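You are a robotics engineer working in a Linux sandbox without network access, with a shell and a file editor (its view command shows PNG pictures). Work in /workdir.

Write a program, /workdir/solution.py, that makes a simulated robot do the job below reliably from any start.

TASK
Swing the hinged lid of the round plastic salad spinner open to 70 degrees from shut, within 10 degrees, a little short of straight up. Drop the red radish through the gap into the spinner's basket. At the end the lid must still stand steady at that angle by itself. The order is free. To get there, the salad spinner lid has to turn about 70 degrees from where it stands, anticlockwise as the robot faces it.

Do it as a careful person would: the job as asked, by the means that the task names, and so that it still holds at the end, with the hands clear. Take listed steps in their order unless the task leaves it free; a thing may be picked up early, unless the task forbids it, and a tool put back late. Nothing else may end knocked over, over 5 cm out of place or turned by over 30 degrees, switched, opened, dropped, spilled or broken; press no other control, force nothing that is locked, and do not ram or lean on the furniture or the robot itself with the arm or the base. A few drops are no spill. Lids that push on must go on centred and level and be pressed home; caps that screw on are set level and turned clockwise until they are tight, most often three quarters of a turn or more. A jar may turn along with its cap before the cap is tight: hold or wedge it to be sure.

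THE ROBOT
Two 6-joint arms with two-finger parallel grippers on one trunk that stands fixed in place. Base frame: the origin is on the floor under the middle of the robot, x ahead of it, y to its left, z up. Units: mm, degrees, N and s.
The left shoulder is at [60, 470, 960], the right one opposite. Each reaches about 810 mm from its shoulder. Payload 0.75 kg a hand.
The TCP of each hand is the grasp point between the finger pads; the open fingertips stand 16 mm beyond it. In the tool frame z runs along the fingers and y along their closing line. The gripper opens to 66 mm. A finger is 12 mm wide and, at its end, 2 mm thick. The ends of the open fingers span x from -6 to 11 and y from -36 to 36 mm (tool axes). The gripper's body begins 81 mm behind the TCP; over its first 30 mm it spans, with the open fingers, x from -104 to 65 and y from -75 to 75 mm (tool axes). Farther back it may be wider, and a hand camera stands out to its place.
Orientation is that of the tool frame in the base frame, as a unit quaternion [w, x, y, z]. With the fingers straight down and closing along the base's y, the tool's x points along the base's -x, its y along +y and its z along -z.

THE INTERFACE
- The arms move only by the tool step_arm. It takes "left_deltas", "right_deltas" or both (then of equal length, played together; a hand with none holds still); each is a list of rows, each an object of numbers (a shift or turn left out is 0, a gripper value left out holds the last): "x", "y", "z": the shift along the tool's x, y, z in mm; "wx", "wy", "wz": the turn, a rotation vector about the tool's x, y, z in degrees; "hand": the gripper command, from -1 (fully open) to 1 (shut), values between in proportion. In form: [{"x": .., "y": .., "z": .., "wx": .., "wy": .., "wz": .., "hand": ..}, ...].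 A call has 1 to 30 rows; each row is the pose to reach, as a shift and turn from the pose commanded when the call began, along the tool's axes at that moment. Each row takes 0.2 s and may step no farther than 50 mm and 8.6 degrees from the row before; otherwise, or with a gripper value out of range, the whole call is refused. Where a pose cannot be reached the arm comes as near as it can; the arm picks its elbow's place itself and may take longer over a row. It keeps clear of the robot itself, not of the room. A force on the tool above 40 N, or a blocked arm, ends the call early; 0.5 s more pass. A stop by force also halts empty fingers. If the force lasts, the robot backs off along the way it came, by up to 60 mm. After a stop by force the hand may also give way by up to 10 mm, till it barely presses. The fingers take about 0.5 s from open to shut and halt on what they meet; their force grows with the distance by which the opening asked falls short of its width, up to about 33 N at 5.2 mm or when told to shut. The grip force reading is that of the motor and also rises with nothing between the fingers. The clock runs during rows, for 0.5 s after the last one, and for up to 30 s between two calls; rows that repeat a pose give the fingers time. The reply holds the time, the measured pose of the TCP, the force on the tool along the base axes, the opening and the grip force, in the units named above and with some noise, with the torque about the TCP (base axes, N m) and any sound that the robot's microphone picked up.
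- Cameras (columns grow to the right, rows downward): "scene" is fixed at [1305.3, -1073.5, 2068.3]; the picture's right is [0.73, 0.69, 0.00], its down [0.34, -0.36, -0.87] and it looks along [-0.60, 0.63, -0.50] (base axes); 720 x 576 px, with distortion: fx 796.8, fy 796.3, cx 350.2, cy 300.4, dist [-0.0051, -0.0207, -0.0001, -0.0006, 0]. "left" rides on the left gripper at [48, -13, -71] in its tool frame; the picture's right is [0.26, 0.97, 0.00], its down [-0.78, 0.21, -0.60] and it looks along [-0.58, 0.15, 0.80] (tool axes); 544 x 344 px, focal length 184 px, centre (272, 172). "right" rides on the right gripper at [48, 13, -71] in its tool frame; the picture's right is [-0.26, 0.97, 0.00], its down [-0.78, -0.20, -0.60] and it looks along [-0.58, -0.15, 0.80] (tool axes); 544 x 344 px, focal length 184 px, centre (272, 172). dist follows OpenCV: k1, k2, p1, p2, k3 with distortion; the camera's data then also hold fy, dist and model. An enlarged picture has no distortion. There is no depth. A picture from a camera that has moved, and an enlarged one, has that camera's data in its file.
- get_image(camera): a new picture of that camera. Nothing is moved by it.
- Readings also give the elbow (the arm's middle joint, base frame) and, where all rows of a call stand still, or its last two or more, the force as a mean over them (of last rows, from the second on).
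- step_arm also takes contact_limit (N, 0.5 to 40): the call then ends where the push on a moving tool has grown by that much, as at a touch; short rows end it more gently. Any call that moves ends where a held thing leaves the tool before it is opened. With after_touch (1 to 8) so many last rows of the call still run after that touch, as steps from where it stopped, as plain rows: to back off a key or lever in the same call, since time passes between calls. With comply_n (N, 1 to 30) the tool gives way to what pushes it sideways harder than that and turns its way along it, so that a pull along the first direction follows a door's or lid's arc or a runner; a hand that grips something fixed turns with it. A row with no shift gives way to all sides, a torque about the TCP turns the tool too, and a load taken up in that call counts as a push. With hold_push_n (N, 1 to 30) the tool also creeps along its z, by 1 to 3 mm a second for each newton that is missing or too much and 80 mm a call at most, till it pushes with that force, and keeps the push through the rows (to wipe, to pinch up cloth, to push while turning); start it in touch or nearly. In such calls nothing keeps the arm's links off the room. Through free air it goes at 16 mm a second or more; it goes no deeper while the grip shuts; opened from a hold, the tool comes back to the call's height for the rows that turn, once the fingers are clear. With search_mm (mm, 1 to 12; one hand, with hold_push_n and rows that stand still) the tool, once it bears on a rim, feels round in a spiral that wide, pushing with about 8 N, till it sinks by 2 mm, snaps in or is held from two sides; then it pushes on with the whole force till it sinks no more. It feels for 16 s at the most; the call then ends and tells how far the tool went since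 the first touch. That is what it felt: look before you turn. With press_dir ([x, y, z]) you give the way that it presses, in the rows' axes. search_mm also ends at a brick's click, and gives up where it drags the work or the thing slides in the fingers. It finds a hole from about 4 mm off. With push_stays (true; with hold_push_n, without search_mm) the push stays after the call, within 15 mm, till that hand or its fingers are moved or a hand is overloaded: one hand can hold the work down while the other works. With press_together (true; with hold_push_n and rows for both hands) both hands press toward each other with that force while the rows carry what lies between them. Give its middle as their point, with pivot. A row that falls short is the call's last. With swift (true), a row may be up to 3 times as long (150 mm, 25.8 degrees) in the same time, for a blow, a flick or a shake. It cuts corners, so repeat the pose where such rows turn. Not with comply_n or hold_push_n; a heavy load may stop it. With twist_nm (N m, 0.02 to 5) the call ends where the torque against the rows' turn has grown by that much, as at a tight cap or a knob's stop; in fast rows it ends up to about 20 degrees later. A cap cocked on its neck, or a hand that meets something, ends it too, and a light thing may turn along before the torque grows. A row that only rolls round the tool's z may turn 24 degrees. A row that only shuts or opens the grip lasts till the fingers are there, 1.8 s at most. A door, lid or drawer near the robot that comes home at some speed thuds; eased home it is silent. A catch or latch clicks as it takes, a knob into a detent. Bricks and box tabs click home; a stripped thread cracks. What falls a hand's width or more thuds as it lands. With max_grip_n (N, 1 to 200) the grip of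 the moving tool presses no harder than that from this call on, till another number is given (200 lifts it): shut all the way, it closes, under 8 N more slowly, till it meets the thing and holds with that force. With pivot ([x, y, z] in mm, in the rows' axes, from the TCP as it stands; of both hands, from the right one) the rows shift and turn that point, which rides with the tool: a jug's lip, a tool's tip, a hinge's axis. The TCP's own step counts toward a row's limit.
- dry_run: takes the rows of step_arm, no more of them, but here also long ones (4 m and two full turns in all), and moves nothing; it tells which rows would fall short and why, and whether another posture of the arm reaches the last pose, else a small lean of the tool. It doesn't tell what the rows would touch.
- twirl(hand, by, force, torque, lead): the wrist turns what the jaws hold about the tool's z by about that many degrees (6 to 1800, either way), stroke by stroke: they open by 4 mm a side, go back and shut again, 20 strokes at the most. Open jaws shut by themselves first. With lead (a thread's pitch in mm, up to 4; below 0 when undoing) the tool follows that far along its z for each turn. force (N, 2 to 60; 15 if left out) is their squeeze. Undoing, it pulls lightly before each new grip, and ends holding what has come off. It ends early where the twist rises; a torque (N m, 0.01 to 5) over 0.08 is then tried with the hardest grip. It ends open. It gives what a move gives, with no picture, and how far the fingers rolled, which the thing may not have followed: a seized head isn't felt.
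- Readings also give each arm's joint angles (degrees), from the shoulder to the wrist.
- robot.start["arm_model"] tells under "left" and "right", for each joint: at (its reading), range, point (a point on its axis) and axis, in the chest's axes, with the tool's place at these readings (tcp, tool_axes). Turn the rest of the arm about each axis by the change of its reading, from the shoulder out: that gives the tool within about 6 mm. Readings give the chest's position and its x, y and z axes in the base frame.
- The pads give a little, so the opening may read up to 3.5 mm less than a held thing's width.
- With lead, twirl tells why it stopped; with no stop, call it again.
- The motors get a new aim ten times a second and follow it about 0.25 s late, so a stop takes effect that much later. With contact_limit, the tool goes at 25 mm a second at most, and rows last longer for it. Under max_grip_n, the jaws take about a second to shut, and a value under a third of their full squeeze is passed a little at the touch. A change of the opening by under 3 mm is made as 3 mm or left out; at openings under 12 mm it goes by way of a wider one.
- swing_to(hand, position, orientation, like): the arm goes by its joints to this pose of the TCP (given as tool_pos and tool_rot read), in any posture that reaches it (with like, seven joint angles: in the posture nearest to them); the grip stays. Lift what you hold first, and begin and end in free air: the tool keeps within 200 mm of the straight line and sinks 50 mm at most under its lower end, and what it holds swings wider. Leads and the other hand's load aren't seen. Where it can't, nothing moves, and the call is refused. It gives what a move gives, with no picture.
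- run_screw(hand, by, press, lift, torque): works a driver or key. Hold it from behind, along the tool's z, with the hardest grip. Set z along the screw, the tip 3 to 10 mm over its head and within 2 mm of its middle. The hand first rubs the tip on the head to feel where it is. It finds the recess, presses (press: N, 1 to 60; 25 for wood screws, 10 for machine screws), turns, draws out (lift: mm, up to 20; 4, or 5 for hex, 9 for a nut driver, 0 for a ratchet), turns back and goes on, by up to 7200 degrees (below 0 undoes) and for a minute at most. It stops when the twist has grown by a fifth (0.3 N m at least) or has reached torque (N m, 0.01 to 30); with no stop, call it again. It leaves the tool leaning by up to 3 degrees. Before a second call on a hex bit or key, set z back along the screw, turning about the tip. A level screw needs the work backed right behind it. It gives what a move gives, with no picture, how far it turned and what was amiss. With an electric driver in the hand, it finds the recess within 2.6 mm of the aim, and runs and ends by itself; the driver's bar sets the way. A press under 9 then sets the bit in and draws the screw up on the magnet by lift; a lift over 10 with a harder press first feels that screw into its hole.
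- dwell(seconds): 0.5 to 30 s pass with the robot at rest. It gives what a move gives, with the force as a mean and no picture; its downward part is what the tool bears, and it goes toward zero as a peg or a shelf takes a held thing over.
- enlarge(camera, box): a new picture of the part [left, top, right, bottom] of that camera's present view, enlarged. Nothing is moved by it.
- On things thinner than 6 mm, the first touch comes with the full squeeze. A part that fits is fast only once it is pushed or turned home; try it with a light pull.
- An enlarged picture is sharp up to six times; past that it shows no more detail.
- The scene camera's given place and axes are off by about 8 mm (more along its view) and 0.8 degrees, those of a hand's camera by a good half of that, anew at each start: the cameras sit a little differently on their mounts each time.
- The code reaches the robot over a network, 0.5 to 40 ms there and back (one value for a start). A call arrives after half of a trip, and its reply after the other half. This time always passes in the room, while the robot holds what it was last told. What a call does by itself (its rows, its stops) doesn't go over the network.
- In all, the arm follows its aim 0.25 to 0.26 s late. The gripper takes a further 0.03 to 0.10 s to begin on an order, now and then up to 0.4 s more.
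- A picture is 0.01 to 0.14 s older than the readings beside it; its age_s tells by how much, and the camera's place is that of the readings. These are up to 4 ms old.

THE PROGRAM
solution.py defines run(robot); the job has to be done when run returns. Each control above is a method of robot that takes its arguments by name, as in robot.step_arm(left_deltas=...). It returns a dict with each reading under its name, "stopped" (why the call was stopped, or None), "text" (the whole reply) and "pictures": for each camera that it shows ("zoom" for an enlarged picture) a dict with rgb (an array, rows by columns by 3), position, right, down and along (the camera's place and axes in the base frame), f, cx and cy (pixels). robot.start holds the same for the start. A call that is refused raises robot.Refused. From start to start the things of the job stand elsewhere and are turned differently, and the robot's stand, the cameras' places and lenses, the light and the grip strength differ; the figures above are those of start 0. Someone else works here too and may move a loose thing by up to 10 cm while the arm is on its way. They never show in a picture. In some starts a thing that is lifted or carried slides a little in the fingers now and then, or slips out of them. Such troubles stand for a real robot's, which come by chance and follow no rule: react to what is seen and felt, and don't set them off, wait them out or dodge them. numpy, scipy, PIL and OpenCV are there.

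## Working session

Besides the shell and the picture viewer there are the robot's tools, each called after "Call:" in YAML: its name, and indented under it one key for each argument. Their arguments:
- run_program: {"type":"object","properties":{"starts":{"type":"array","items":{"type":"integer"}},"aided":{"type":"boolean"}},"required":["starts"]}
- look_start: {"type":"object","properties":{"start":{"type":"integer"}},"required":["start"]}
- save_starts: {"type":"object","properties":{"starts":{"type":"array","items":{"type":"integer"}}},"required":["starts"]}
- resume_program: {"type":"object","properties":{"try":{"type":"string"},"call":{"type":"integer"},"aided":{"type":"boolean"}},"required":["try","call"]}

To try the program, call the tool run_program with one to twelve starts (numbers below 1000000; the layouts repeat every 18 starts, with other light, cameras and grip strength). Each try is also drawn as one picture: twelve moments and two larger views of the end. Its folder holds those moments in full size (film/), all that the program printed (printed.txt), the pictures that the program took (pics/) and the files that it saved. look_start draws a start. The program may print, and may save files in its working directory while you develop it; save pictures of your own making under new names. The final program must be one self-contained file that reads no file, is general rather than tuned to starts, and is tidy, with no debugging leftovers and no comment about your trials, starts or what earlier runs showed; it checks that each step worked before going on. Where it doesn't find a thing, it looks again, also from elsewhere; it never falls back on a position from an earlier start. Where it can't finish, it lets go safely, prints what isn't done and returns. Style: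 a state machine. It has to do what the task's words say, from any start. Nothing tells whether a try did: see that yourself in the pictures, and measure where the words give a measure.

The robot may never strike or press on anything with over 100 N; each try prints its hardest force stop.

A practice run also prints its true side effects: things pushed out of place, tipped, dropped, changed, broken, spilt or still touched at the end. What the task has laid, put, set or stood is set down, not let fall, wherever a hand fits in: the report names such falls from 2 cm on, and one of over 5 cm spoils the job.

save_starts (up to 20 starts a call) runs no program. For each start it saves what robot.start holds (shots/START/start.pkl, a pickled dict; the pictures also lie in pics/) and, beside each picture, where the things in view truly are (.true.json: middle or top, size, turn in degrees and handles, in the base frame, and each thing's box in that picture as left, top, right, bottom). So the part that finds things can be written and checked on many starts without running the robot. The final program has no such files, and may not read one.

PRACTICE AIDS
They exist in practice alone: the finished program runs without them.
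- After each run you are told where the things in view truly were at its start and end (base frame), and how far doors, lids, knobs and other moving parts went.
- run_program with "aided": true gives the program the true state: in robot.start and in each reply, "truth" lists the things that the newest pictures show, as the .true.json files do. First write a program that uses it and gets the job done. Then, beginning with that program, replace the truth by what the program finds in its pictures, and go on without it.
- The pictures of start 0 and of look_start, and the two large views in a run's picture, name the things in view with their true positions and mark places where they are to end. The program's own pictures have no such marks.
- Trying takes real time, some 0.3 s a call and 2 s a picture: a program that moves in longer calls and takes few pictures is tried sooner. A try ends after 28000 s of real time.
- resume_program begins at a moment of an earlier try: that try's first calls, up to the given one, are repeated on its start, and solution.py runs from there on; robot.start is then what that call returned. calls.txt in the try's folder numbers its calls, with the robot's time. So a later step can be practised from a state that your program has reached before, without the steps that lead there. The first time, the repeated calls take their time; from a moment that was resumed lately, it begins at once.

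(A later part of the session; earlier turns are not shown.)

```bash
cd /workdir/dev && cat build.sh && wc -l src/*.py && cat src/a_head.py src/b_chain.py src/c_vision.py
```

```text
#!/bin/sh
cd /workdir/dev && cat src/a_head.py src/b_chain.py src/c_vision.py src/d_arm.py src/e_plan.py > core.py && cat core.py "$@" > ../solution.py
  168 src/a_head.py
   55 src/b_chain.py
  315 src/c_vision.py
  185 src/d_arm.py
  123 src/e_plan.py
  347 src/f_job.py
 1193 total
"""Swing the salad spinner's lid open to 70 degrees and drop the radish into its basket.

Lengths are in mm and angles in degrees, in the robot's base frame unless said otherwise.
"""
import itertools
from collections import Counter
from contextlib import suppress
from dataclasses import dataclass, replace

import cv2
import numpy as np
from scipy import ndimage
from scipy.optimize import least_squares
from scipy.spatial.transform import Rotation

X, Y, Z = np.eye(3)

LID_GOAL = 70.0
LID_SLACK = 8.0     # of the 10 degrees allowed, 2 are kept for the error of measuring
RADISH_RADIUS = 14.6
TIP = 16.0          # the fingertips stand this far beyond the TCP
PAD_X = 2.5         # the middle of the finger pads along the tool's x
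FULL_OPENING = 66.0


class Trouble(Exception):
    """A step did not work out; the text says what was seen or felt."""


class Halt(Trouble):
    """The robot ended a move early."""


# ---------------------------------------------------------------- geometry

def unit(v):
    v = np.asarray(v, float)
    return v / np.linalg.norm(v, axis=-1, keepdims=True)


def turn(axis, degrees):
    """Rotation matrix (or a stack of them) about a unit axis."""
    a = np.radians(np.asarray(degrees, float))[..., None, None]
    k = np.array([[0, -axis[2], axis[1]], [axis[2], 0, -axis[0]], [-axis[1], axis[0], 0]])
    return np.eye(3) + np.sin(a) * k + (1 - np.cos(a)) * (k @ k)


def from_rotvec(degrees):
    return Rotation.from_rotvec(degrees, degrees=True).as_matrix()


def to_rotvec(matrix):
    return Rotation.from_matrix(matrix).as_rotvec(degrees=True)


def tool_axes(heading, tilt, roll=0.0):
    """Fingers leaning by tilt from straight down toward heading, then rolled about themselves."""
    return turn(Z, heading) @ turn(Y, -tilt) @ np.diag([-1.0, 1.0, -1.0]) @ turn(Z, roll)


def bearing(v):
    return np.degrees(np.arctan2(v[1], v[0]))


def corners(low, high):
    return np.array(list(itertools.product(*zip(low, high))), float)


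def ring(radius, height, count=48):
    a = np.arange(count) * 2 * np.pi / count
    return np.c_[radius * np.cos(a), radius * np.sin(a), np.full(count, height)]


def box_skin(low, high, spacing=12.0):
    """Points on the surface of a box."""
    axes = [np.linspace(a, b, int(np.ceil((b - a) / spacing)) + 1) for a, b in zip(low, high)]
    points = np.array(list(itertools.product(*axes)))
    return points[((points == low) | (points == high)).any(1)]


def beyond(*excess):
    """Signed distance to a solid, from how far a point lies beyond each of its faces."""
    excess = np.array(np.broadcast_arrays(*excess))
    return np.linalg.norm(np.maximum(excess, 0), axis=0) + np.minimum(excess.max(0), 0)


def box_distance(points, low, high):
    return beyond(*np.moveaxis(np.maximum(np.subtract(low, points), points - high), -1, 0))


# ---------------------------------------------------------------- the spinner and the hand

@dataclass(frozen=True)
class Spinner:
    """Pose of the spinner. Its own frame starts under the bowl, with y from the tab to the hinge."""
    foot: np.ndarray
    yaw: float = 0.0
    angle: float = 0.0

    RADIUS = 118.0
    RIM = 121.0
    TOP = 136.0
    FLOOR = 14.0
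    HINGE = np.array([0.0, 127.0, 126.0])
    TAB = ((-17.5, -141.0, 124.0), (17.5, -110.0, 132.0))
    LID_BLOCK = ((-16.0, 110.0, 122.0), (16.0, 132.5, 130.5))
    BOWL_BLOCK = ((-19.0, 112.0, 91.0), (19.0, 135.0, 115.5))

    @property
    def axes(self):
        return turn(Z, self.yaw)

    @property
    def lid_axes(self):
        return self.axes @ turn(-X, self.angle)

    def on_bowl(self, points):
        return self.foot + np.asarray(points, float) @ self.axes.T

    def on_lid(self, points):
        """Where points of the lid, given as they lie when it is shut, are now."""
        return self.on_bowl(self.HINGE) + (points - self.HINGE) @ self.lid_axes.T

    def off_axis(self, point):
        return np.linalg.norm((point - self.foot)[:2])

    def green_parts(self):
        """Corners of the convex green parts: disc, tab and the two halves of the hinge."""
        disc = np.vstack([ring(116.0, 122.0), ring(117.7, 125.0), ring(117.7, 131.0), ring(112.7, self.TOP)])
        return [self.on_lid(disc), self.on_lid(corners(*self.TAB)),
                self.on_lid(corners(*self.LID_BLOCK)), self.on_bowl(corners(*self.BOWL_BLOCK))]

    def distance(self, points, tab=True):
        """Signed distance from points to the bowl with its basket, the lid and the crank."""
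        p = (points - self.foot) @ self.axes
        r, z = np.hypot(p[..., 0], p[..., 1]), p[..., 2]
        rise = np.clip(z / self.RIM, 0, 1)
        outer, inner = 100 + 16 * rise, 84 + 14 * rise
        q = self.HINGE + (points - self.on_bowl(self.HINGE)) @ self.lid_axes
        lid_r, lid_z = np.hypot(q[..., 0], q[..., 1]), q[..., 2]
        parts = [beyond(np.maximum(r - outer, inner - r), z - self.RIM),
                 beyond(r - outer, z - self.FLOOR),
                 beyond(lid_r - self.RADIUS, np.maximum(lid_z - self.TOP, self.RIM - lid_z)),
                 beyond(lid_r - 74, np.maximum(lid_z - self.TOP - 62, self.TOP - lid_z)),
                 box_distance(p, (-22, 110, 88), (22, 137, 134))]
        if tab:
            parts.append(box_distance(q, *self.TAB))
        return np.min(parts, axis=0)


def finger_skin(opening):
    """Points on both fingers, in the tool frame."""
    points = []
    for back in (0, 4, 8, 13, 18, 24, 31, 39, 48, 57, 66):
        inner, outer = opening / 2 + 0.11 * back, opening / 2 + min(2 + 0.42 * back, 26)
        for across, y, side in itertools.product((-1, 0, 1), (inner, outer), (-1, 1)):
            points.append((PAD_X + across * (5 + 0.34 * back), side * y, TIP - back))
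    return np.array(points)


def body_skin(side):
    """Points on the gripper's rail, motor, camera housings and wrist, in the tool frame."""
    camera_y = -13 if side == "left" else 13
    boxes = [((-20, -60, -72), (24, 60, -56)), ((-20, -76, -98), (24, 76, -72)),
             ((-42, -30, -135), (32, 30, -98)), ((-112, -24, -140), (-42, 24, -95)),
             ((24, camera_y - 12, -97), (65, camera_y + 12, -68))]
    wrist = [ring(42, z, 12) for z in range(-230, -130, 20)]
    return np.vstack([box_skin(*box, spacing=16) for box in boxes] + wrist)


# ---------------------------------------------------------------- kinematics

class Chain:
    """Waist, shoulder, elbow and three wrist joints of one arm, from the robot's own model."""

    def __init__(self, start, side):
        model = start["arm_model"][side]
        chest, chest_axes = np.array(start["chest position"]), np.array(start["chest axes"])
        self.used = [i for i, axis in enumerate(model["axis"]) if np.any(axis)]
        self.axis = unit(np.array(model["axis"])[self.used] @ chest_axes)
        self.point = np.array(model["point"])[self.used] @ chest_axes + chest
        self.home = np.array(model["at"])[self.used]
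        self.tcp = np.array(model["tcp"]) @ chest_axes + chest
        self.tool = Rotation.from_matrix((np.array(model["tool_axes"]) @ chest_axes).T).as_matrix()
        self.shoulder = self.point[1]
        self.wrist_in_tool = (self.point[4] - self.tcp) @ self.tool
        self.low, self.high = (np.array(model["range"])[self.used] + [6, -6]).T
        # A stretched elbow magnifies joint friction in the force reading, and a straight wrist stalls.
        self.low[2], self.low[4] = 36.0, 18.0

    def forward(self, joints):
        """TCP, tool axes, elbow and wrist for one set of joint angles or a stack of them."""
        joints = np.asarray(joints, float)
        axes, shift, places = np.eye(3), np.zeros(3), []
        for i, (axis, point) in enumerate(zip(self.axis, self.point)):
            places.append(axes @ point + shift)
            axes = axes @ turn(axis, joints[..., i] - self.home[i])
            shift = places[-1] - axes @ point
        return axes @ self.tcp + shift, axes @ self.tool, places[2], places[4]

    def inverse(self, tcp, axes):
        """Joint angles for a tool pose, elbow up and wrist bent forward; None if out of range."""
        upper, fore = self.point[2] - self.shoulder, self.point[4] - self.point[2]
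        to_wrist = tcp + axes @ self.wrist_in_tool - self.shoulder
        a, b, c = (np.linalg.norm(v) for v in (upper, fore, to_wrist))
        if not abs(a - b) < c < a + b:
            return None
        outward = np.cross(self.axis[1], Z)
        upper_pitch, fore_pitch = (np.degrees(np.arctan2(v[2], v @ outward)) for v in (upper, fore))
        pitch = np.degrees(np.arcsin(to_wrist[2] / c) + np.arccos((a * a + c * c - b * b) / (2 * a * c)))
        bend = np.degrees(np.arccos((c * c - a * a - b * b) / (2 * a * b)))
        change = [(bearing(to_wrist) - bearing(outward)) * self.axis[0][2],
                  upper_pitch - pitch, bend - (upper_pitch - fore_pitch)]
        arm = turn(self.axis[0], change[0]) @ turn(self.axis[1], change[1]) @ turn(self.axis[2], change[2])
        unbend = turn(self.axis[4], self.home[4])
        basis = np.c_[self.axis[3], self.axis[4], np.cross(self.axis[3], self.axis[4])]
        m = basis.T @ arm.T @ axes @ self.tool.T @ unbend @ basis
        sense = np.sign(self.axis[3] @ unbend.T @ self.axis[5])
        change += [np.degrees(np.arctan2(m[1, 0], -m[2, 0])),
                   np.degrees(np.arccos(np.clip(m[0, 0], -1, 1))) - self.home[4],
                   np.degrees(np.arctan2(m[0, 1], m[0, 2])) * sense]
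        joints = self.home + change
        return joints if np.all((joints >= self.low) & (joints <= self.high)) else None


# ---------------------------------------------------------------- pictures

@dataclass(frozen=True)
class View:
    """A picture and its camera. A hand camera's direction is in doubt by a turn about pivot."""
    rgb: np.ndarray
    position: np.ndarray
    axes: np.ndarray
    focal: np.ndarray
    centre: np.ndarray
    radial: tuple
    pivot: np.ndarray
    blind: tuple = ()

    @classmethod
    def of(cls, picture):
        position = np.array(picture["position"], float)
        return cls(np.asarray(picture["rgb"], np.float32), position,
                   np.array([picture["right"], picture["down"], picture["along"]], float),
                   np.array([picture["f"], picture.get("fy", picture["f"])], float),
                   np.array([picture["cx"], picture["cy"]], float) - 0.5,
                   tuple(picture.get("dist", (0, 0))[:2]), position)

    def turned(self, rotation):
        return replace(self, position=self.pivot + rotation @ (self.position - self.pivot),
                       axes=self.axes @ rotation.T)

    def depth(self, points):
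        return (points - self.position) @ self.axes[2]

    def stretch(self, flat):
        r2 = np.minimum((flat ** 2).sum(-1, keepdims=True), 1.0)
        return 1 + self.radial[0] * r2 + self.radial[1] * r2 ** 2

    def project(self, points):
        q = (points - self.position) @ self.axes.T
        flat = q[..., :2] / np.maximum(q[..., 2:], 5.0)
        return flat * self.stretch(flat) * self.focal + self.centre

    def rays(self, pixels):
        flat = (np.asarray(pixels, float) - self.centre) / self.focal
        flat = flat / self.stretch(flat)
        return unit(flat @ self.axes[:2] + self.axes[2])

    def shows(self, pixels, border=4):
        """Which pixels lie in the picture and are not covered by the hand's own fingers."""
        ok = ((pixels >= border) & (pixels < np.array(self.rgb.shape[1::-1]) - border)).all(-1)
        for polygon in self.blind:
            ok &= hull_distance(pixels, polygon) > border
        return ok


def hull_of(pixels):
    return cv2.convexHull(pixels.astype(np.float32), returnPoints=False)[:, 0]


def hull_distance(pixels, cloud):
    """How far pixels lie outside the convex hull of a cloud of pixels; negative inside."""
    hull = cloud[hull_of(cloud)]
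    edge = np.roll(hull, -1, 0) - hull
    normal = edge[:, ::-1] * [1, -1] / np.maximum(np.linalg.norm(edge, axis=1, keepdims=True), 1e-9)
    return (pixels @ normal.T - (hull * normal).sum(1)).max(-1)


def sample(image, pixels):
    u, v = np.moveaxis(pixels.astype(np.float32), -1, 0)
    return cv2.remap(image, u, v, cv2.INTER_LINEAR, borderMode=cv2.BORDER_REPLICATE)


def greenness(rgb):
    return np.log(rgb + 8.0) @ np.array([-2.0, 3.0, -1.0], np.float32)


def redness(rgb):
    return np.log(rgb + 8.0) @ np.array([1.0, -1.8, 0.8], np.float32)


def green_mask(view):
    rgb = cv2.GaussianBlur(view.rgb, (0, 0), 1.0)
    return ((greenness(rgb) > 0.5) & (rgb[..., 1] > 0.96 * rgb[..., 0])).astype(np.uint8)


def outlines(mask, least_area):
    found, _ = cv2.findContours(mask, cv2.RETR_EXTERNAL, cv2.CHAIN_APPROX_NONE)
    found = sorted(found, key=cv2.contourArea, reverse=True)
    return [c[:, 0].astype(float) for c in found if cv2.contourArea(c) >= least_area]


# ---------------------------------------------------------------- seeing the spinner

def silhouette(view, spinner):
    """Visible samples of the green outline: corner indices, share between them, pixel, normal."""
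    samples, clouds, first = [], [], 0
    for number, part in enumerate(spinner.green_parts()):
        ahead = np.flatnonzero(view.depth(part) > 15)
        if len(ahead) >= 4:
            pixels = view.project(part)
            clouds.append((number, pixels[ahead]))
            hull = ahead[hull_of(pixels[ahead])]
            for a, b in zip(hull, np.roll(hull, -1)):
                edge = pixels[b] - pixels[a]
                length = np.hypot(*edge)
                count = int(np.clip(length / (2.5 if number else 5.0), 1, 12)) if length > 1 else 0
                for t in (np.arange(count) + 0.5) / max(count, 1):
                    samples.append((number, first + a, first + b, t, *(pixels[a] + t * edge),
                                    edge[1] / length, -edge[0] / length))
        first += len(part)
    samples = np.array(samples).reshape(-1, 8)
    keep = view.shows(samples[:, 4:6])
    for number, cloud in clouds:
        keep &= (samples[:, 0] == number) | (hull_distance(samples[:, 4:6], cloud) > 2)
    samples = samples[keep]
    return samples[:, 1:3].astype(int), samples[:, 3:4], samples[:, 4:6], samples[:, 6:8]


def green_edges(image, pixels, normals, reach):
    """Along each normal, the offset at which green ends, and whether there is such an edge."""
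    offsets = np.arange(-reach - 3, reach + 3.1, 0.5)
    colours = sample(image, pixels[:, None] + normals[:, None] * offsets[:, None])
    green = greenness(colours)
    inside, outside = green[:, :-12], green[:, 12:]
    step = np.linalg.norm(colours[:, 7:-5] - colours[:, 5:-7], axis=2)
    strength = np.sqrt(step) * np.clip(inside - outside, 0, 0.6) * (inside > 0.15) * (outside < 0.65)
    return offsets[6:-6][strength.argmax(1)], strength.max(1) > 0.5


def fit_spinner(view, guess, doubt, reaches=(24, 16, 10, 6, 4, 3)):
    """Fit the green outline. doubt is the spread of x, y, z, yaw, lid angle and the camera's turn.

    Returns the spinner, the turn found for the camera and the share of the outline that matches.
    """
    image = cv2.GaussianBlur(view.rgb, (0, 0), 0.7)
    doubt = np.array([*doubt[:5], *[doubt[5]] * 3], float)

    def unpack(state):
        change = state * doubt
        return (Spinner(guess.foot + change[:3], guess.yaw + change[3], guess.angle + change[4]),
                from_rotvec(change[5:]))

    def misfit(state, ends, share, edges, normals, scale):
        spinner, rotation = unpack(state)
        pixels = view.turned(rotation).project(np.vstack(spinner.green_parts()))
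        off = ((pixels[ends[:, 0]] * (1 - share) + pixels[ends[:, 1]] * share - edges) * normals).sum(1)
        return np.r_[np.sign(off) * np.sqrt(np.log1p((off / scale) ** 2)) * 0.7, state]

    state = np.zeros(8)
    for reach in (*reaches, None):
        spinner, rotation = unpack(state)
        ends, share, pixels, normals = silhouette(view.turned(rotation), spinner)
        if len(pixels) < 25:
            return guess, np.eye(3), 0.0
        offsets, found = green_edges(image, pixels, normals, reach or 3)
        if reach is None or found.sum() < 15:
            return spinner, rotation, float(np.mean(found & (np.abs(offsets) <= 1.5)))
        edges = pixels + normals * offsets[:, None]
        state = least_squares(misfit, state, max_nfev=15, args=(
            ends[found], share[found], edges[found], normals[found], reach / 4)).x


def outline_score(view, mask, spinner, gap):
    """How much greener it is just inside a supposed outline than just outside."""
    _, _, pixels, normals = silhouette(view, spinner)
    if len(pixels) < 25:
        return 0.0
    inside, outside = (sample(mask, (pixels + side * gap * normals)[None])[0] for side in (-1, 1))
    return float(np.sum(inside * (1 - outside)) / (len(pixels) + 20))


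def circle_through(points):
    """The circle that most of the plane points lie on: middle, radius and their number."""
    rng = np.random.default_rng(0)
    best = (None, 0.0, 0)
    for _ in range(300):
        trio = points[rng.choice(len(points), 3, replace=False)]
        solution = np.linalg.lstsq(np.c_[2 * trio, np.ones(3)], (trio ** 2).sum(1), rcond=None)[0]
        distances = np.linalg.norm(points - solution[:2], axis=1)
        radius = np.linalg.norm(trio[0] - solution[:2])
        votes = np.sum(np.abs(distances - radius) < 0.04 * radius)
        if votes > best[2] and 0.6 < radius / Spinner.RADIUS < 1.6:
            best = (solution[:2], radius, votes)
    return best


def find_shut_spinner(view, level, turn_doubt):
    """Look for the level green disc, whose size gives its distance. level is a rough height for it."""
    mask = green_mask(view)
    best = (None, np.eye(3), 0.0)
    for outline in outlines(mask, 600)[:4]:
        rays = view.rays(outline[view.shows(outline)])
        rays = rays[rays[:, 2] < -0.1]
        if len(rays) < 40:
            continue
        middle, radius, votes = circle_through((rays * ((level - view.position[2]) / rays[:, 2:]))[:, :2])
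        if votes < 30:
            continue
        lid = view.position + np.r_[middle, level - view.position[2]] * Spinner.RADIUS / radius
        if not (200 < lid[0] < 900 and abs(lid[1]) < 700 and abs(lid[2] - level) < 300):
            continue
        round_fit = fit_spinner(view, Spinner(lid - (Spinner.TOP - 6) * Z), (30, 30, 30, 0.01, 0.01, turn_doubt))
        turned = view.turned(round_fit[1])
        yaws = [replace(round_fit[0], yaw=yaw) for yaw in range(-60, 61, 3)]
        guess = max(yaws, key=lambda s: outline_score(turned, mask.astype(np.float32), s, 2.5))
        spinner, rotation, match = fit_spinner(turned, guess, (15, 15, 15, 5, 0.01, turn_doubt), (6, 4, 3))
        if match > best[2]:
            best = (spinner, rotation @ round_fit[1], match)
    return best


def refind_spinner(view, spinner, doubt):
    """Fit a spinner seen before. If that fails, try other lid angles and other places near by."""
    best = fit_spinner(view, spinner, doubt, (34, 24, 16, 10, 6, 4, 3) if doubt[0] > 10 else (14, 9, 6, 4, 3))
    if best[2] > 0.75:
        return best
    mask = green_mask(view).astype(np.float32)
    swung = [replace(spinner, angle=angle) for angle in range(0, 102, 2)]
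    shifted = [replace(spinner, foot=spinner.foot + [dx, dy, 0])
               for dx, dy in itertools.product(range(-120, 121, 20), repeat=2)]
    for guesses, wider in ((swung, (0, 0, 0, 0, 6, 0)), (shifted, (15, 15, 0, 12, 0, 0))):
        for guess in sorted(guesses, key=lambda s: -outline_score(view, mask, s, 8))[:2]:
            fit = fit_spinner(view, guess, np.maximum(doubt, wider))
            if fit[2] > best[2] + 0.05:
                best = fit
    return best


# ---------------------------------------------------------------- seeing the radish

@dataclass(frozen=True)
class Sighting:
    """A red ball: from where and in which direction it is seen, and how far off its size puts it."""
    origin: np.ndarray
    ray: np.ndarray
    distance: float
    spread: float

    @property
    def place(self):
        return self.origin + self.distance * self.ray

    def at_level(self, level, doubt):
        """Its place if it lies at about this height; None if its size speaks against that."""
        if self.ray[2] > -0.15:
            return None
        distance, spread = (level - self.origin[2]) / self.ray[2], doubt / -self.ray[2]
        if abs(distance - self.distance) > 3 * np.hypot(spread, self.spread):
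            return None
        return self.origin + self.ray * np.average([distance, self.distance], weights=[spread ** -2, self.spread ** -2])


def red_balls(view):
    """All round red patches of a picture, each taken for a ball of the radish's size."""
    red = redness(cv2.GaussianBlur(view.rgb, (0, 0), 0.8))
    mask = ndimage.binary_opening(red > 0.62, np.ones((2, 2))).astype(np.uint8)
    sightings = []
    for outline in outlines(mask, 8)[:25]:
        body = cv2.fillConvexPoly(np.zeros_like(mask), outline[hull_of(outline)].astype(np.int32), 1)
        if mask[body > 0].mean() < 0.7 or np.percentile(red[body > 0], 75) < 0.85:
            continue
        rim = outlines(body, 0)[0]
        open_rim = view.shows(rim, 2)
        if open_rim.mean() < 0.3:
            continue
        rays = view.rays(rim)
        middle = unit(rays.mean(0))
        across = unit(np.cross(middle, view.axes[0]))
        basis = np.array([across, np.cross(middle, across)])
        for _ in range(3):
            flat = rays[open_rim] @ basis.T - middle @ basis.T
            radius, phase = np.linalg.norm(flat, axis=1), np.arctan2(flat[:, 1], flat[:, 0])
            terms = np.c_[np.ones(len(phase)), np.cos(phase), np.sin(phase), np.cos(2 * phase), np.sin(2 * phase)]
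            prior = np.diag([0, 0.1, 0.1, 1, 1]) * np.sqrt(len(phase)) * (0.08 + 0.8 * (1 - open_rim.mean()))
            shape = np.linalg.lstsq(np.r_[terms, prior], np.r_[radius, np.zeros(5)], rcond=None)[0]
            middle = unit(middle + shape[1:3] @ basis)
        pixel = 1 / view.focal[0] * (middle @ view.axes[2]) ** 1.5
        flattening = np.hypot(*shape[3:]) / shape[0]
        if flattening > 0.2 + 0.5 * pixel / shape[0] or np.std(terms @ shape - radius) > 0.06 * shape[0] + 0.5 * pixel:
            continue
        size = shape[0] * (1 + min(flattening, 0.06)) + 0.2 * pixel
        spread = 0.02 + 0.5 * pixel / size + 0.1 * (1 - open_rim.mean())
        sightings.append(Sighting(view.position, middle, RADISH_RADIUS / size, spread * RADISH_RADIUS / size))
    return sightings


# ---------------------------------------------------------------- seeing the fingers

class Mount:
    """Finds how far a hand camera sits off its stated place, from the edges of the open fingers."""

    EDGE = np.array([[10.9, 57.2, -14.0], [7.5, 33.3, TIP], [-2.5, 33.3, TIP], [-14.3, 36.7, -14.0]])

    def __init__(self):
        self.offset = np.zeros(3)
        self.edges = [self.EDGE[i:i + 2] * [1, side, 1] for side in (-1, 1) for i in range(3)]
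        self.evidence = [0.0] * len(self.edges)

    def learn(self, view):
        """Add one more picture, its camera given in the tool frame."""
        smooth = cv2.GaussianBlur(np.log(view.rgb + 20), (0, 0), 1.2)
        du, dv = cv2.Sobel(smooth, cv2.CV_32F, 1, 0), cv2.Sobel(smooth, cv2.CV_32F, 0, 1)
        for i, ends in enumerate(self.edges):
            u, v = unit(np.diff(view.project(ends), axis=0)[0])
            across, along = (np.linalg.norm(d, axis=2) for d in (du * v - dv * u, du * u + dv * v))
            self.evidence[i] = self.evidence[i] + np.sqrt(np.maximum(across - along, 0))
        offset = np.zeros(3)
        for span, step in ((18.0, 1.2), (1.5, 0.25)):
            trials = offset + np.array(list(itertools.product(np.arange(-span, span + 0.01, step), repeat=3)))
            score = 0
            for (a, b), evidence in zip(self.edges, self.evidence):
                points = np.linspace(a, b, int(np.linalg.norm(b - a) / 1.5))[1:-1]
                pixels = view.project(points - trials[:, None])
                score = score + ndimage.map_coordinates(evidence, pixels.T[::-1], order=1).sum(0)
            offset = trials[np.argmax(score)]
        self.offset = offset
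```

```bash
cd /workdir/dev && cat src/d_arm.py src/e_plan.py
```

```text
# ---------------------------------------------------------------- moving an arm

class Room:
    """What the arms must keep off: counter, spinner, the wall behind and the lamps above."""

    HEADROOM = 620.0
    DEPTH = 820.0
    LITTER = 25.0   # all but the fingers also keep above small things that lie on the counter

    def __init__(self, spinner, finger_floor=0.0):
        self.spinner = spinner
        self.counter = spinner.foot[2]
        self.finger_floor = finger_floor

    def distance(self, points, floor):
        return np.min([self.spinner.distance(points), points[..., 2] - self.counter - floor,
                       self.counter + self.HEADROOM - points[..., 2], self.DEPTH - points[..., 0]], axis=0)


class Arm:
    """One arm with its hand and camera. Poses are true ones; skew turns read tool axes into them."""

    def __init__(self, robot, side):
        self.robot, self.side = robot, side
        self.chain = Chain(robot.start, side)
        self.fingers, self.body = finger_skin(FULL_OPENING), body_skin(side)
        self.mount = Mount()
        self.skew = np.eye(3)
        self.take(robot.start)
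        self.rest = self.joints
        self.aim = self.joints - np.mean(self.play(self.joints), axis=0)
        self.view_from(robot.start["pictures"][side])

    def take(self, reply):
        w, x, y, z = reply[f"{self.side}_tool_rot"]
        self.read_axes = Rotation.from_quat([x, y, z, w]).as_matrix()
        self.tcp = np.array(reply[f"{self.side}_tool_pos"], float)
        self.joints = np.array(reply[f"{self.side}_joint angles"], float)[self.chain.used]
        self.opening = reply[f"{self.side}_gripper_width"]

    @property
    def axes(self):
        return self.skew @ self.read_axes

    @property
    def holds_radish(self):
        return 18 < self.opening < 36

    def solve(self, tcp, axes):
        return self.chain.inverse(tcp, self.skew.T @ axes)

    def look(self):
        return self.view_from(self.robot.get_image(camera=self.side)["pictures"][self.side])

    def view_from(self, picture):
        view = View.of(picture)
        in_tool = replace(view, position=(view.position - self.tcp) @ self.read_axes,
                          axes=view.axes @ self.read_axes)
        if self.opening > FULL_OPENING - 1:
            self.mount.learn(in_tool)
        in_tool = replace(in_tool, position=in_tool.position + self.mount.offset)
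        fingers = finger_skin(self.opening)
        blind = tuple(in_tool.project(fingers[fingers[:, 1] * side >= 0]) for side in (-1, 1))
        return replace(view, position=self.tcp + self.axes @ in_tool.position,
                       axes=in_tool.axes @ self.axes.T, pivot=self.tcp, blind=blind)

    def play(self, joints):
        """Reading minus command of each joint after a move up and after a move down its scale."""
        lever = np.linalg.norm((self.chain.forward(joints)[3] - self.chain.shoulder)[:2]) / 500 - 1
        return (np.array([-0.15, 0.0 + 1.2 * lever, -0.5, -0.2, -0.3, -0.1]),
                np.array([0.15, 2.3 + 3.0 * lever, 0.5, 0.2, 0.3, 0.1]))

    def send(self, aims, hands=(), **limits):
        """One call of the robot: a row for each set of joint commands."""
        origin, frame = self.chain.forward(self.aim)[:2]
        tcps, axes = self.chain.forward(aims)[:2]
        deltas = np.c_[(tcps - origin) @ frame, to_rotvec(frame.T @ axes)]
        rows = [dict(zip(("x", "y", "z", "wx", "wy", "wz"), map(float, row))) for row in deltas]
        for row, hand in zip(rows, hands):
            row["hand"] = float(hand)
        reply = self.robot.step_arm(**{f"{self.side}_deltas": rows}, **limits)
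        self.take(reply)
        if reply["stopped"]:
            self.aim = self.joints
            raise Halt(reply["stopped"])
        low, high = self.play(self.joints)
        self.aim = self.joints - np.clip(self.joints - aims[-1], low - 1.0, high + 1.0)

    def follow(self, path, boldness=0.9):
        """Run through joint sets, one a row, leading each joint by its play."""
        lag, before, aims = self.joints - self.aim, self.joints, []
        for joints in path:
            low, high = self.play(joints)
            low, high = (low + high) / 2 + np.array([[-1], [1]]) * boldness * (high - low) / 2
            wanted = np.where(joints - before > 0.08, np.minimum(lag, low),
                              np.where(joints - before < -0.08, np.maximum(lag, high), lag))
            if len(path) > 3:
                wanted = np.clip(wanted, low - 0.5, high + 0.5)
            lag = lag + np.clip(wanted - lag, -1.3, 1.3)
            aims.append(joints - lag)
            before = np.where(np.abs(joints - before) > 0.08, joints, before)
        aims.append(path[-1] - wanted)
        for first in range(0, len(aims), 30):
            self.send(np.array(aims[first:first + 30]))

    def spaced(self, waypoints, step):
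        """Joint sets along straight joint moves, at most step mm and 5 degrees of the tool apart."""
        path = []
        for a, b in zip(waypoints, waypoints[1:]):
            tcps, axes = self.chain.forward(np.linspace(a, b, 11))[:2]
            shift = np.linalg.norm(np.diff(tcps, axis=0), axis=1).max()
            swing = np.linalg.norm(to_rotvec(axes[1:] @ axes[:-1].transpose(0, 2, 1)), axis=1).max()
            count = int(np.ceil(10 * max(shift / step, swing / 5, np.abs(b - a).max() / 70, 0.01)))
            path += list(np.linspace(a, b, count + 1)[1:])
        return path

    def slide(self, poses, step=10.0, boldness=0.9):
        """Move through nearby tool poses."""
        waypoints = [self.solve(*pose) for pose in poses]
        if any(joints is None for joints in waypoints):
            raise Trouble(f"a pose lies out of the {self.side} arm's reach")
        self.follow(self.spaced([self.joints, *waypoints], step), boldness)

    def settle(self, tcp, axes, tolerance=1.5):
        """Go to a nearby pose and correct until the readings agree with it."""
        for boldness in (0.9, 0.75, 0.6, 0.5, 0.4):
            self.slide([(tcp, axes)], 8.0, boldness)
            if np.linalg.norm(self.tcp - tcp) < tolerance:
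                break

    def back_off(self, distance):
        """Draw the hand back along its fingers, as far as it can go that way."""
        poses = [(self.tcp - back * self.axes[:, 2], self.axes) for back in np.linspace(0, distance, 5)[1:]]
        poses = list(itertools.takewhile(lambda pose: self.solve(*pose) is not None, poses))
        if poses:
            self.slide(poses)

    def clearance(self, joints, room):
        """Least distance of the open hand and the forearm from the room, over a stack of joint sets."""
        tcps, axes, elbows, wrists = self.chain.forward(np.atleast_2d(joints))
        to_base = (self.skew @ axes).transpose(0, 2, 1)
        fingers, body = (skin @ to_base + tcps[:, None] for skin in (self.fingers, self.body))
        own_base = beyond(np.linalg.norm((body - self.chain.shoulder)[..., :2], axis=-1) - 110,
                          body[..., 2] - self.chain.shoulder[2] - 120)
        return min(room.distance(fingers, room.finger_floor).min(), room.distance(body, room.LITTER).min(),
                   room.distance(np.linspace(elbows, wrists, 9), 0).min() - 40, own_base.min())

    def routes(self, goal):
        """Ways to far joint angles, direct or by one or two other postures, the shortest first."""
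        start, rng = self.joints, np.random.default_rng(0)
        yield [start, goal]
        detours = np.array([12, 20, 20, 20, 20, 20]) * rng.normal(size=(900, 2, 6)) * rng.uniform(0.3, 1.6, (900, 1, 1))
        detours[::2, 1] = detours[::2, 0]
        vias = start + np.sort(rng.uniform(size=(900, 2, 1)), axis=1) * (goal - start) + detours
        vias = vias[np.all((vias > self.chain.low) & (vias < self.chain.high), axis=(1, 2))]
        routes = np.array([[start, *via, goal] for via in vias])
        tcps = self.chain.forward(routes)[0]
        lengths = sum(weight * np.linalg.norm(np.diff(places, axis=1), axis=2).sum(1)
                      for weight, places in ((1, tcps), (2, routes)))
        yield from (list(route) for route in routes[np.argsort(lengths)])

    def travel(self, goal, room, margin=30.0):
        """Go to far joint angles by a way that keeps off the room."""
        ends = [self.clearance(joints, room) - 3 for joints in (self.joints, goal)]
        for route in self.routes(goal):
            path = self.spaced(route, 25.0)
            rows = np.arange(len(path))
            need = np.minimum(margin, np.minimum(ends[0] + 4 * rows, ends[1] + 4 * rows[::-1]))
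            if all(self.clearance(path[i], room) >= need[i] for i in np.argsort(rows % 5)):
                return self.follow(path)
        raise Trouble(f"no free way for the {self.side} arm")

    def park(self, room):
        if np.abs(self.joints - self.rest).max() > 5:
            self.travel(self.rest, room)

    def shut(self):
        self.send(np.array([self.aim] * 4), [1.0], max_grip_n=20)

    def release(self):
        """Open the fingers, the first part of the way slowly."""
        hands = np.linspace(1 - 2 * self.opening / FULL_OPENING, -1.0, 5)[1:]
        self.send(np.array([self.aim] * 5), np.clip(hands, -1, 1))


# ---------------------------------------------------------------- planning

BENT_ELBOW = 44.0
HELD = np.array([PAD_X, 0.0, 7.0])   # where the radish's middle lies in the tool frame when held


def solve_all(arm, poses):
    """Joint angles for each pose, or None unless the arm reaches them all with ease."""
    joints = []
    for pose in poses:
        joints.append(arm.solve(*pose))
        if joints[-1] is None or joints[-1][2] < BENT_ELBOW:
            return None
    return np.array(joints)


def holding_pose(place, axes, back=0.0):
    return place - axes @ (HELD + back * Z), axes


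def viewpoints(arm, room, target, views):
    """Postures that show the target ahead of the fingers, for (tilt, distance, swing) in turn."""
    for tilt, distance, swing in views:
        axes = tool_axes(bearing(target - arm.chain.shoulder) + swing, tilt)
        joints = solve_all(arm, [(target - axes @ [-0.1 * distance, 0, distance], axes)])
        if joints is not None and arm.clearance(joints, room) > 40:
            yield joints[0]


@dataclass(frozen=True)
class Hook:
    """The open hand astride the lid's edge, its lower finger under the tab; given for the shut lid."""
    tcp: np.ndarray
    axes: np.ndarray
    gap: float   # by how many degrees the hand has to sink till its upper finger bears on the lid

    def pose(self, spinner, angle, below=0.0, back=0.0):
        lid = replace(spinner, angle=angle)
        return lid.on_lid(self.tcp - below * Z - back * self.axes[:, 2]), lid.lid_axes @ self.axes

    def angle_of(self, spinner, tcp):
        now, shut = ((tcp - spinner.on_bowl(Spinner.HINGE)) @ spinner.axes, self.tcp - Spinner.HINGE)
        return np.degrees(np.arctan2(now[2], -now[1]) - np.arctan2(shut[2], -shut[1]))


def plan_hook(arm, spinner):
    """The hook that keeps best off the bowl while the arm can follow the lid all the way."""
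    shut = Spinner(np.zeros(3))
    angles = np.linspace(min(spinner.angle, LID_GOAL - 12) - 3, max(spinner.angle, LID_GOAL + 8), 7)
    best, best_score = None, -np.inf
    for heading, tilt, roll, tip in itertools.product(range(-20, 41, 5), (70, 80, 90, 100), (-120, -105),
                                                      ((2, -131), (-1, -132.5), (-4, -134))):
        axes = tool_axes(heading, tilt, roll)
        lower = arm.fingers[:, 1] * axes[2, 1] < 0
        tcp = np.r_[tip, 0] - axes @ [PAD_X, -np.sign(axes[2, 1]) * FULL_OPENING / 2, TIP]
        fingers = arm.fingers @ axes.T + tcp
        under_tab = lower & (np.abs(fingers[:, 0]) < 19) & (fingers[:, 1] > Spinner.TAB[0][1] - 1)
        rise = (Spinner.TAB[0][2] - fingers[under_tab, 2].max()) * Z
        tcp, fingers, upper = tcp + rise, fingers + rise, fingers[~lower] + rise
        gap = np.degrees(np.min((upper[:, 2] - Spinner.TOP) / (Spinner.HINGE[1] - upper[:, 1])))
        hook = Hook(tcp, axes, gap)
        joints = solve_all(arm, [hook.pose(spinner, spinner.angle, 10, 70),
                                 *(hook.pose(spinner, angle) for angle in angles)])
        if joints is None or np.abs(np.diff(joints[1:], axis=0)).max() > 40:
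            continue
        room = min(min(shut.distance(fingers - sink * Z, tab=False).min(),
                       shut.distance(arm.body @ axes.T + tcp - sink * Z).min() - 3) for sink in (0, 10))
        score = min(room, 11) + 0.3 * min(joints[:, 2].min(), 54) + 0.3 * tip[0] - 0.02 * abs(tilt - 85)
        if room > 3 and score > best_score:
            best, best_score = hook, score
    if best is None:
        raise Trouble("the lid's tab is out of reach")
    return best


def plan_grasp(arm, spinner, place):
    """Tool axes for taking the radish from the counter, as upright as reach and bowl allow; or None."""
    room = Room(spinner, finger_floor=-13.0)
    place = np.r_[place[:2], room.counter + RADISH_RADIUS]
    options = itertools.product(range(0, 36, 5), range(-90, 91, 15), range(-90, 91, 15))
    for tilt, swing, roll in sorted(options, key=lambda o: abs(o[0] - 10) + 0.3 * abs(o[1]) + 0.4 * abs(o[2])):
        axes = tool_axes(bearing(place - arm.chain.shoulder) + swing, tilt, roll)
        joints = solve_all(arm, [holding_pose(place, axes, back) for back in (0, 70)])
        if joints is not None and joints[:, 2].min() > BENT_ELBOW + 8 - tilt / 5 and arm.clearance(joints, room) > 13:
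            return axes
    return None


def plan_handover(arms, spinner):
    """A place on the counter close in front of the spinner where both hands can take the radish."""
    places = [spinner.foot + turn(Z, around) @ [230, 0, RADISH_RADIUS] for around in range(190, 251, 10)]
    places.sort(key=lambda place: max(np.linalg.norm(place - arm.chain.shoulder) for arm in arms))
    for place in places:
        if all(plan_grasp(arm, spinner, place) is not None for arm in arms):
            return place
    raise Trouble("no place on the counter that both hands reach")


def plan_drop(arm, spinner):
    """The lowest place in the basket that the hand reaches along its fingers through the gap.

    Returns that place in the spinner's frame, the tool axes and the length of the way in.
    """
    room = Room(spinner)
    toward = bearing(spinner.foot - arm.chain.shoulder)
    spots = [np.zeros(3), *ring(22, 0, 6), *ring(42, 0, 10)]
    leans = list(itertools.product(range(15, 61, 9), (0, 20, 40), (0, 35, -35)))
    for fall in range(14, 150, 12):
        height = Spinner.FLOOR + RADISH_RADIUS + fall
        best, best_room = None, 18.0
        for spot, (tilt, swing, roll) in itertools.product(spots, leans):
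            axes = tool_axes(toward + swing, tilt, roll)
            way = max((Spinner.RIM + 45 - height) / -axes[2, 2], 30)
            place = spinner.on_bowl(spot + height * Z)
            joints = solve_all(arm, [holding_pose(place, axes, back) for back in np.linspace(0, way, 5)])
            if joints is not None and arm.clearance(joints[0], room) > best_room:
                if (clear := arm.clearance(joints, room)) > best_room:
                    best, best_room = (spot + height * Z, axes, way), clear
        if best:
            return best
    raise Trouble("the basket is out of reach")
```

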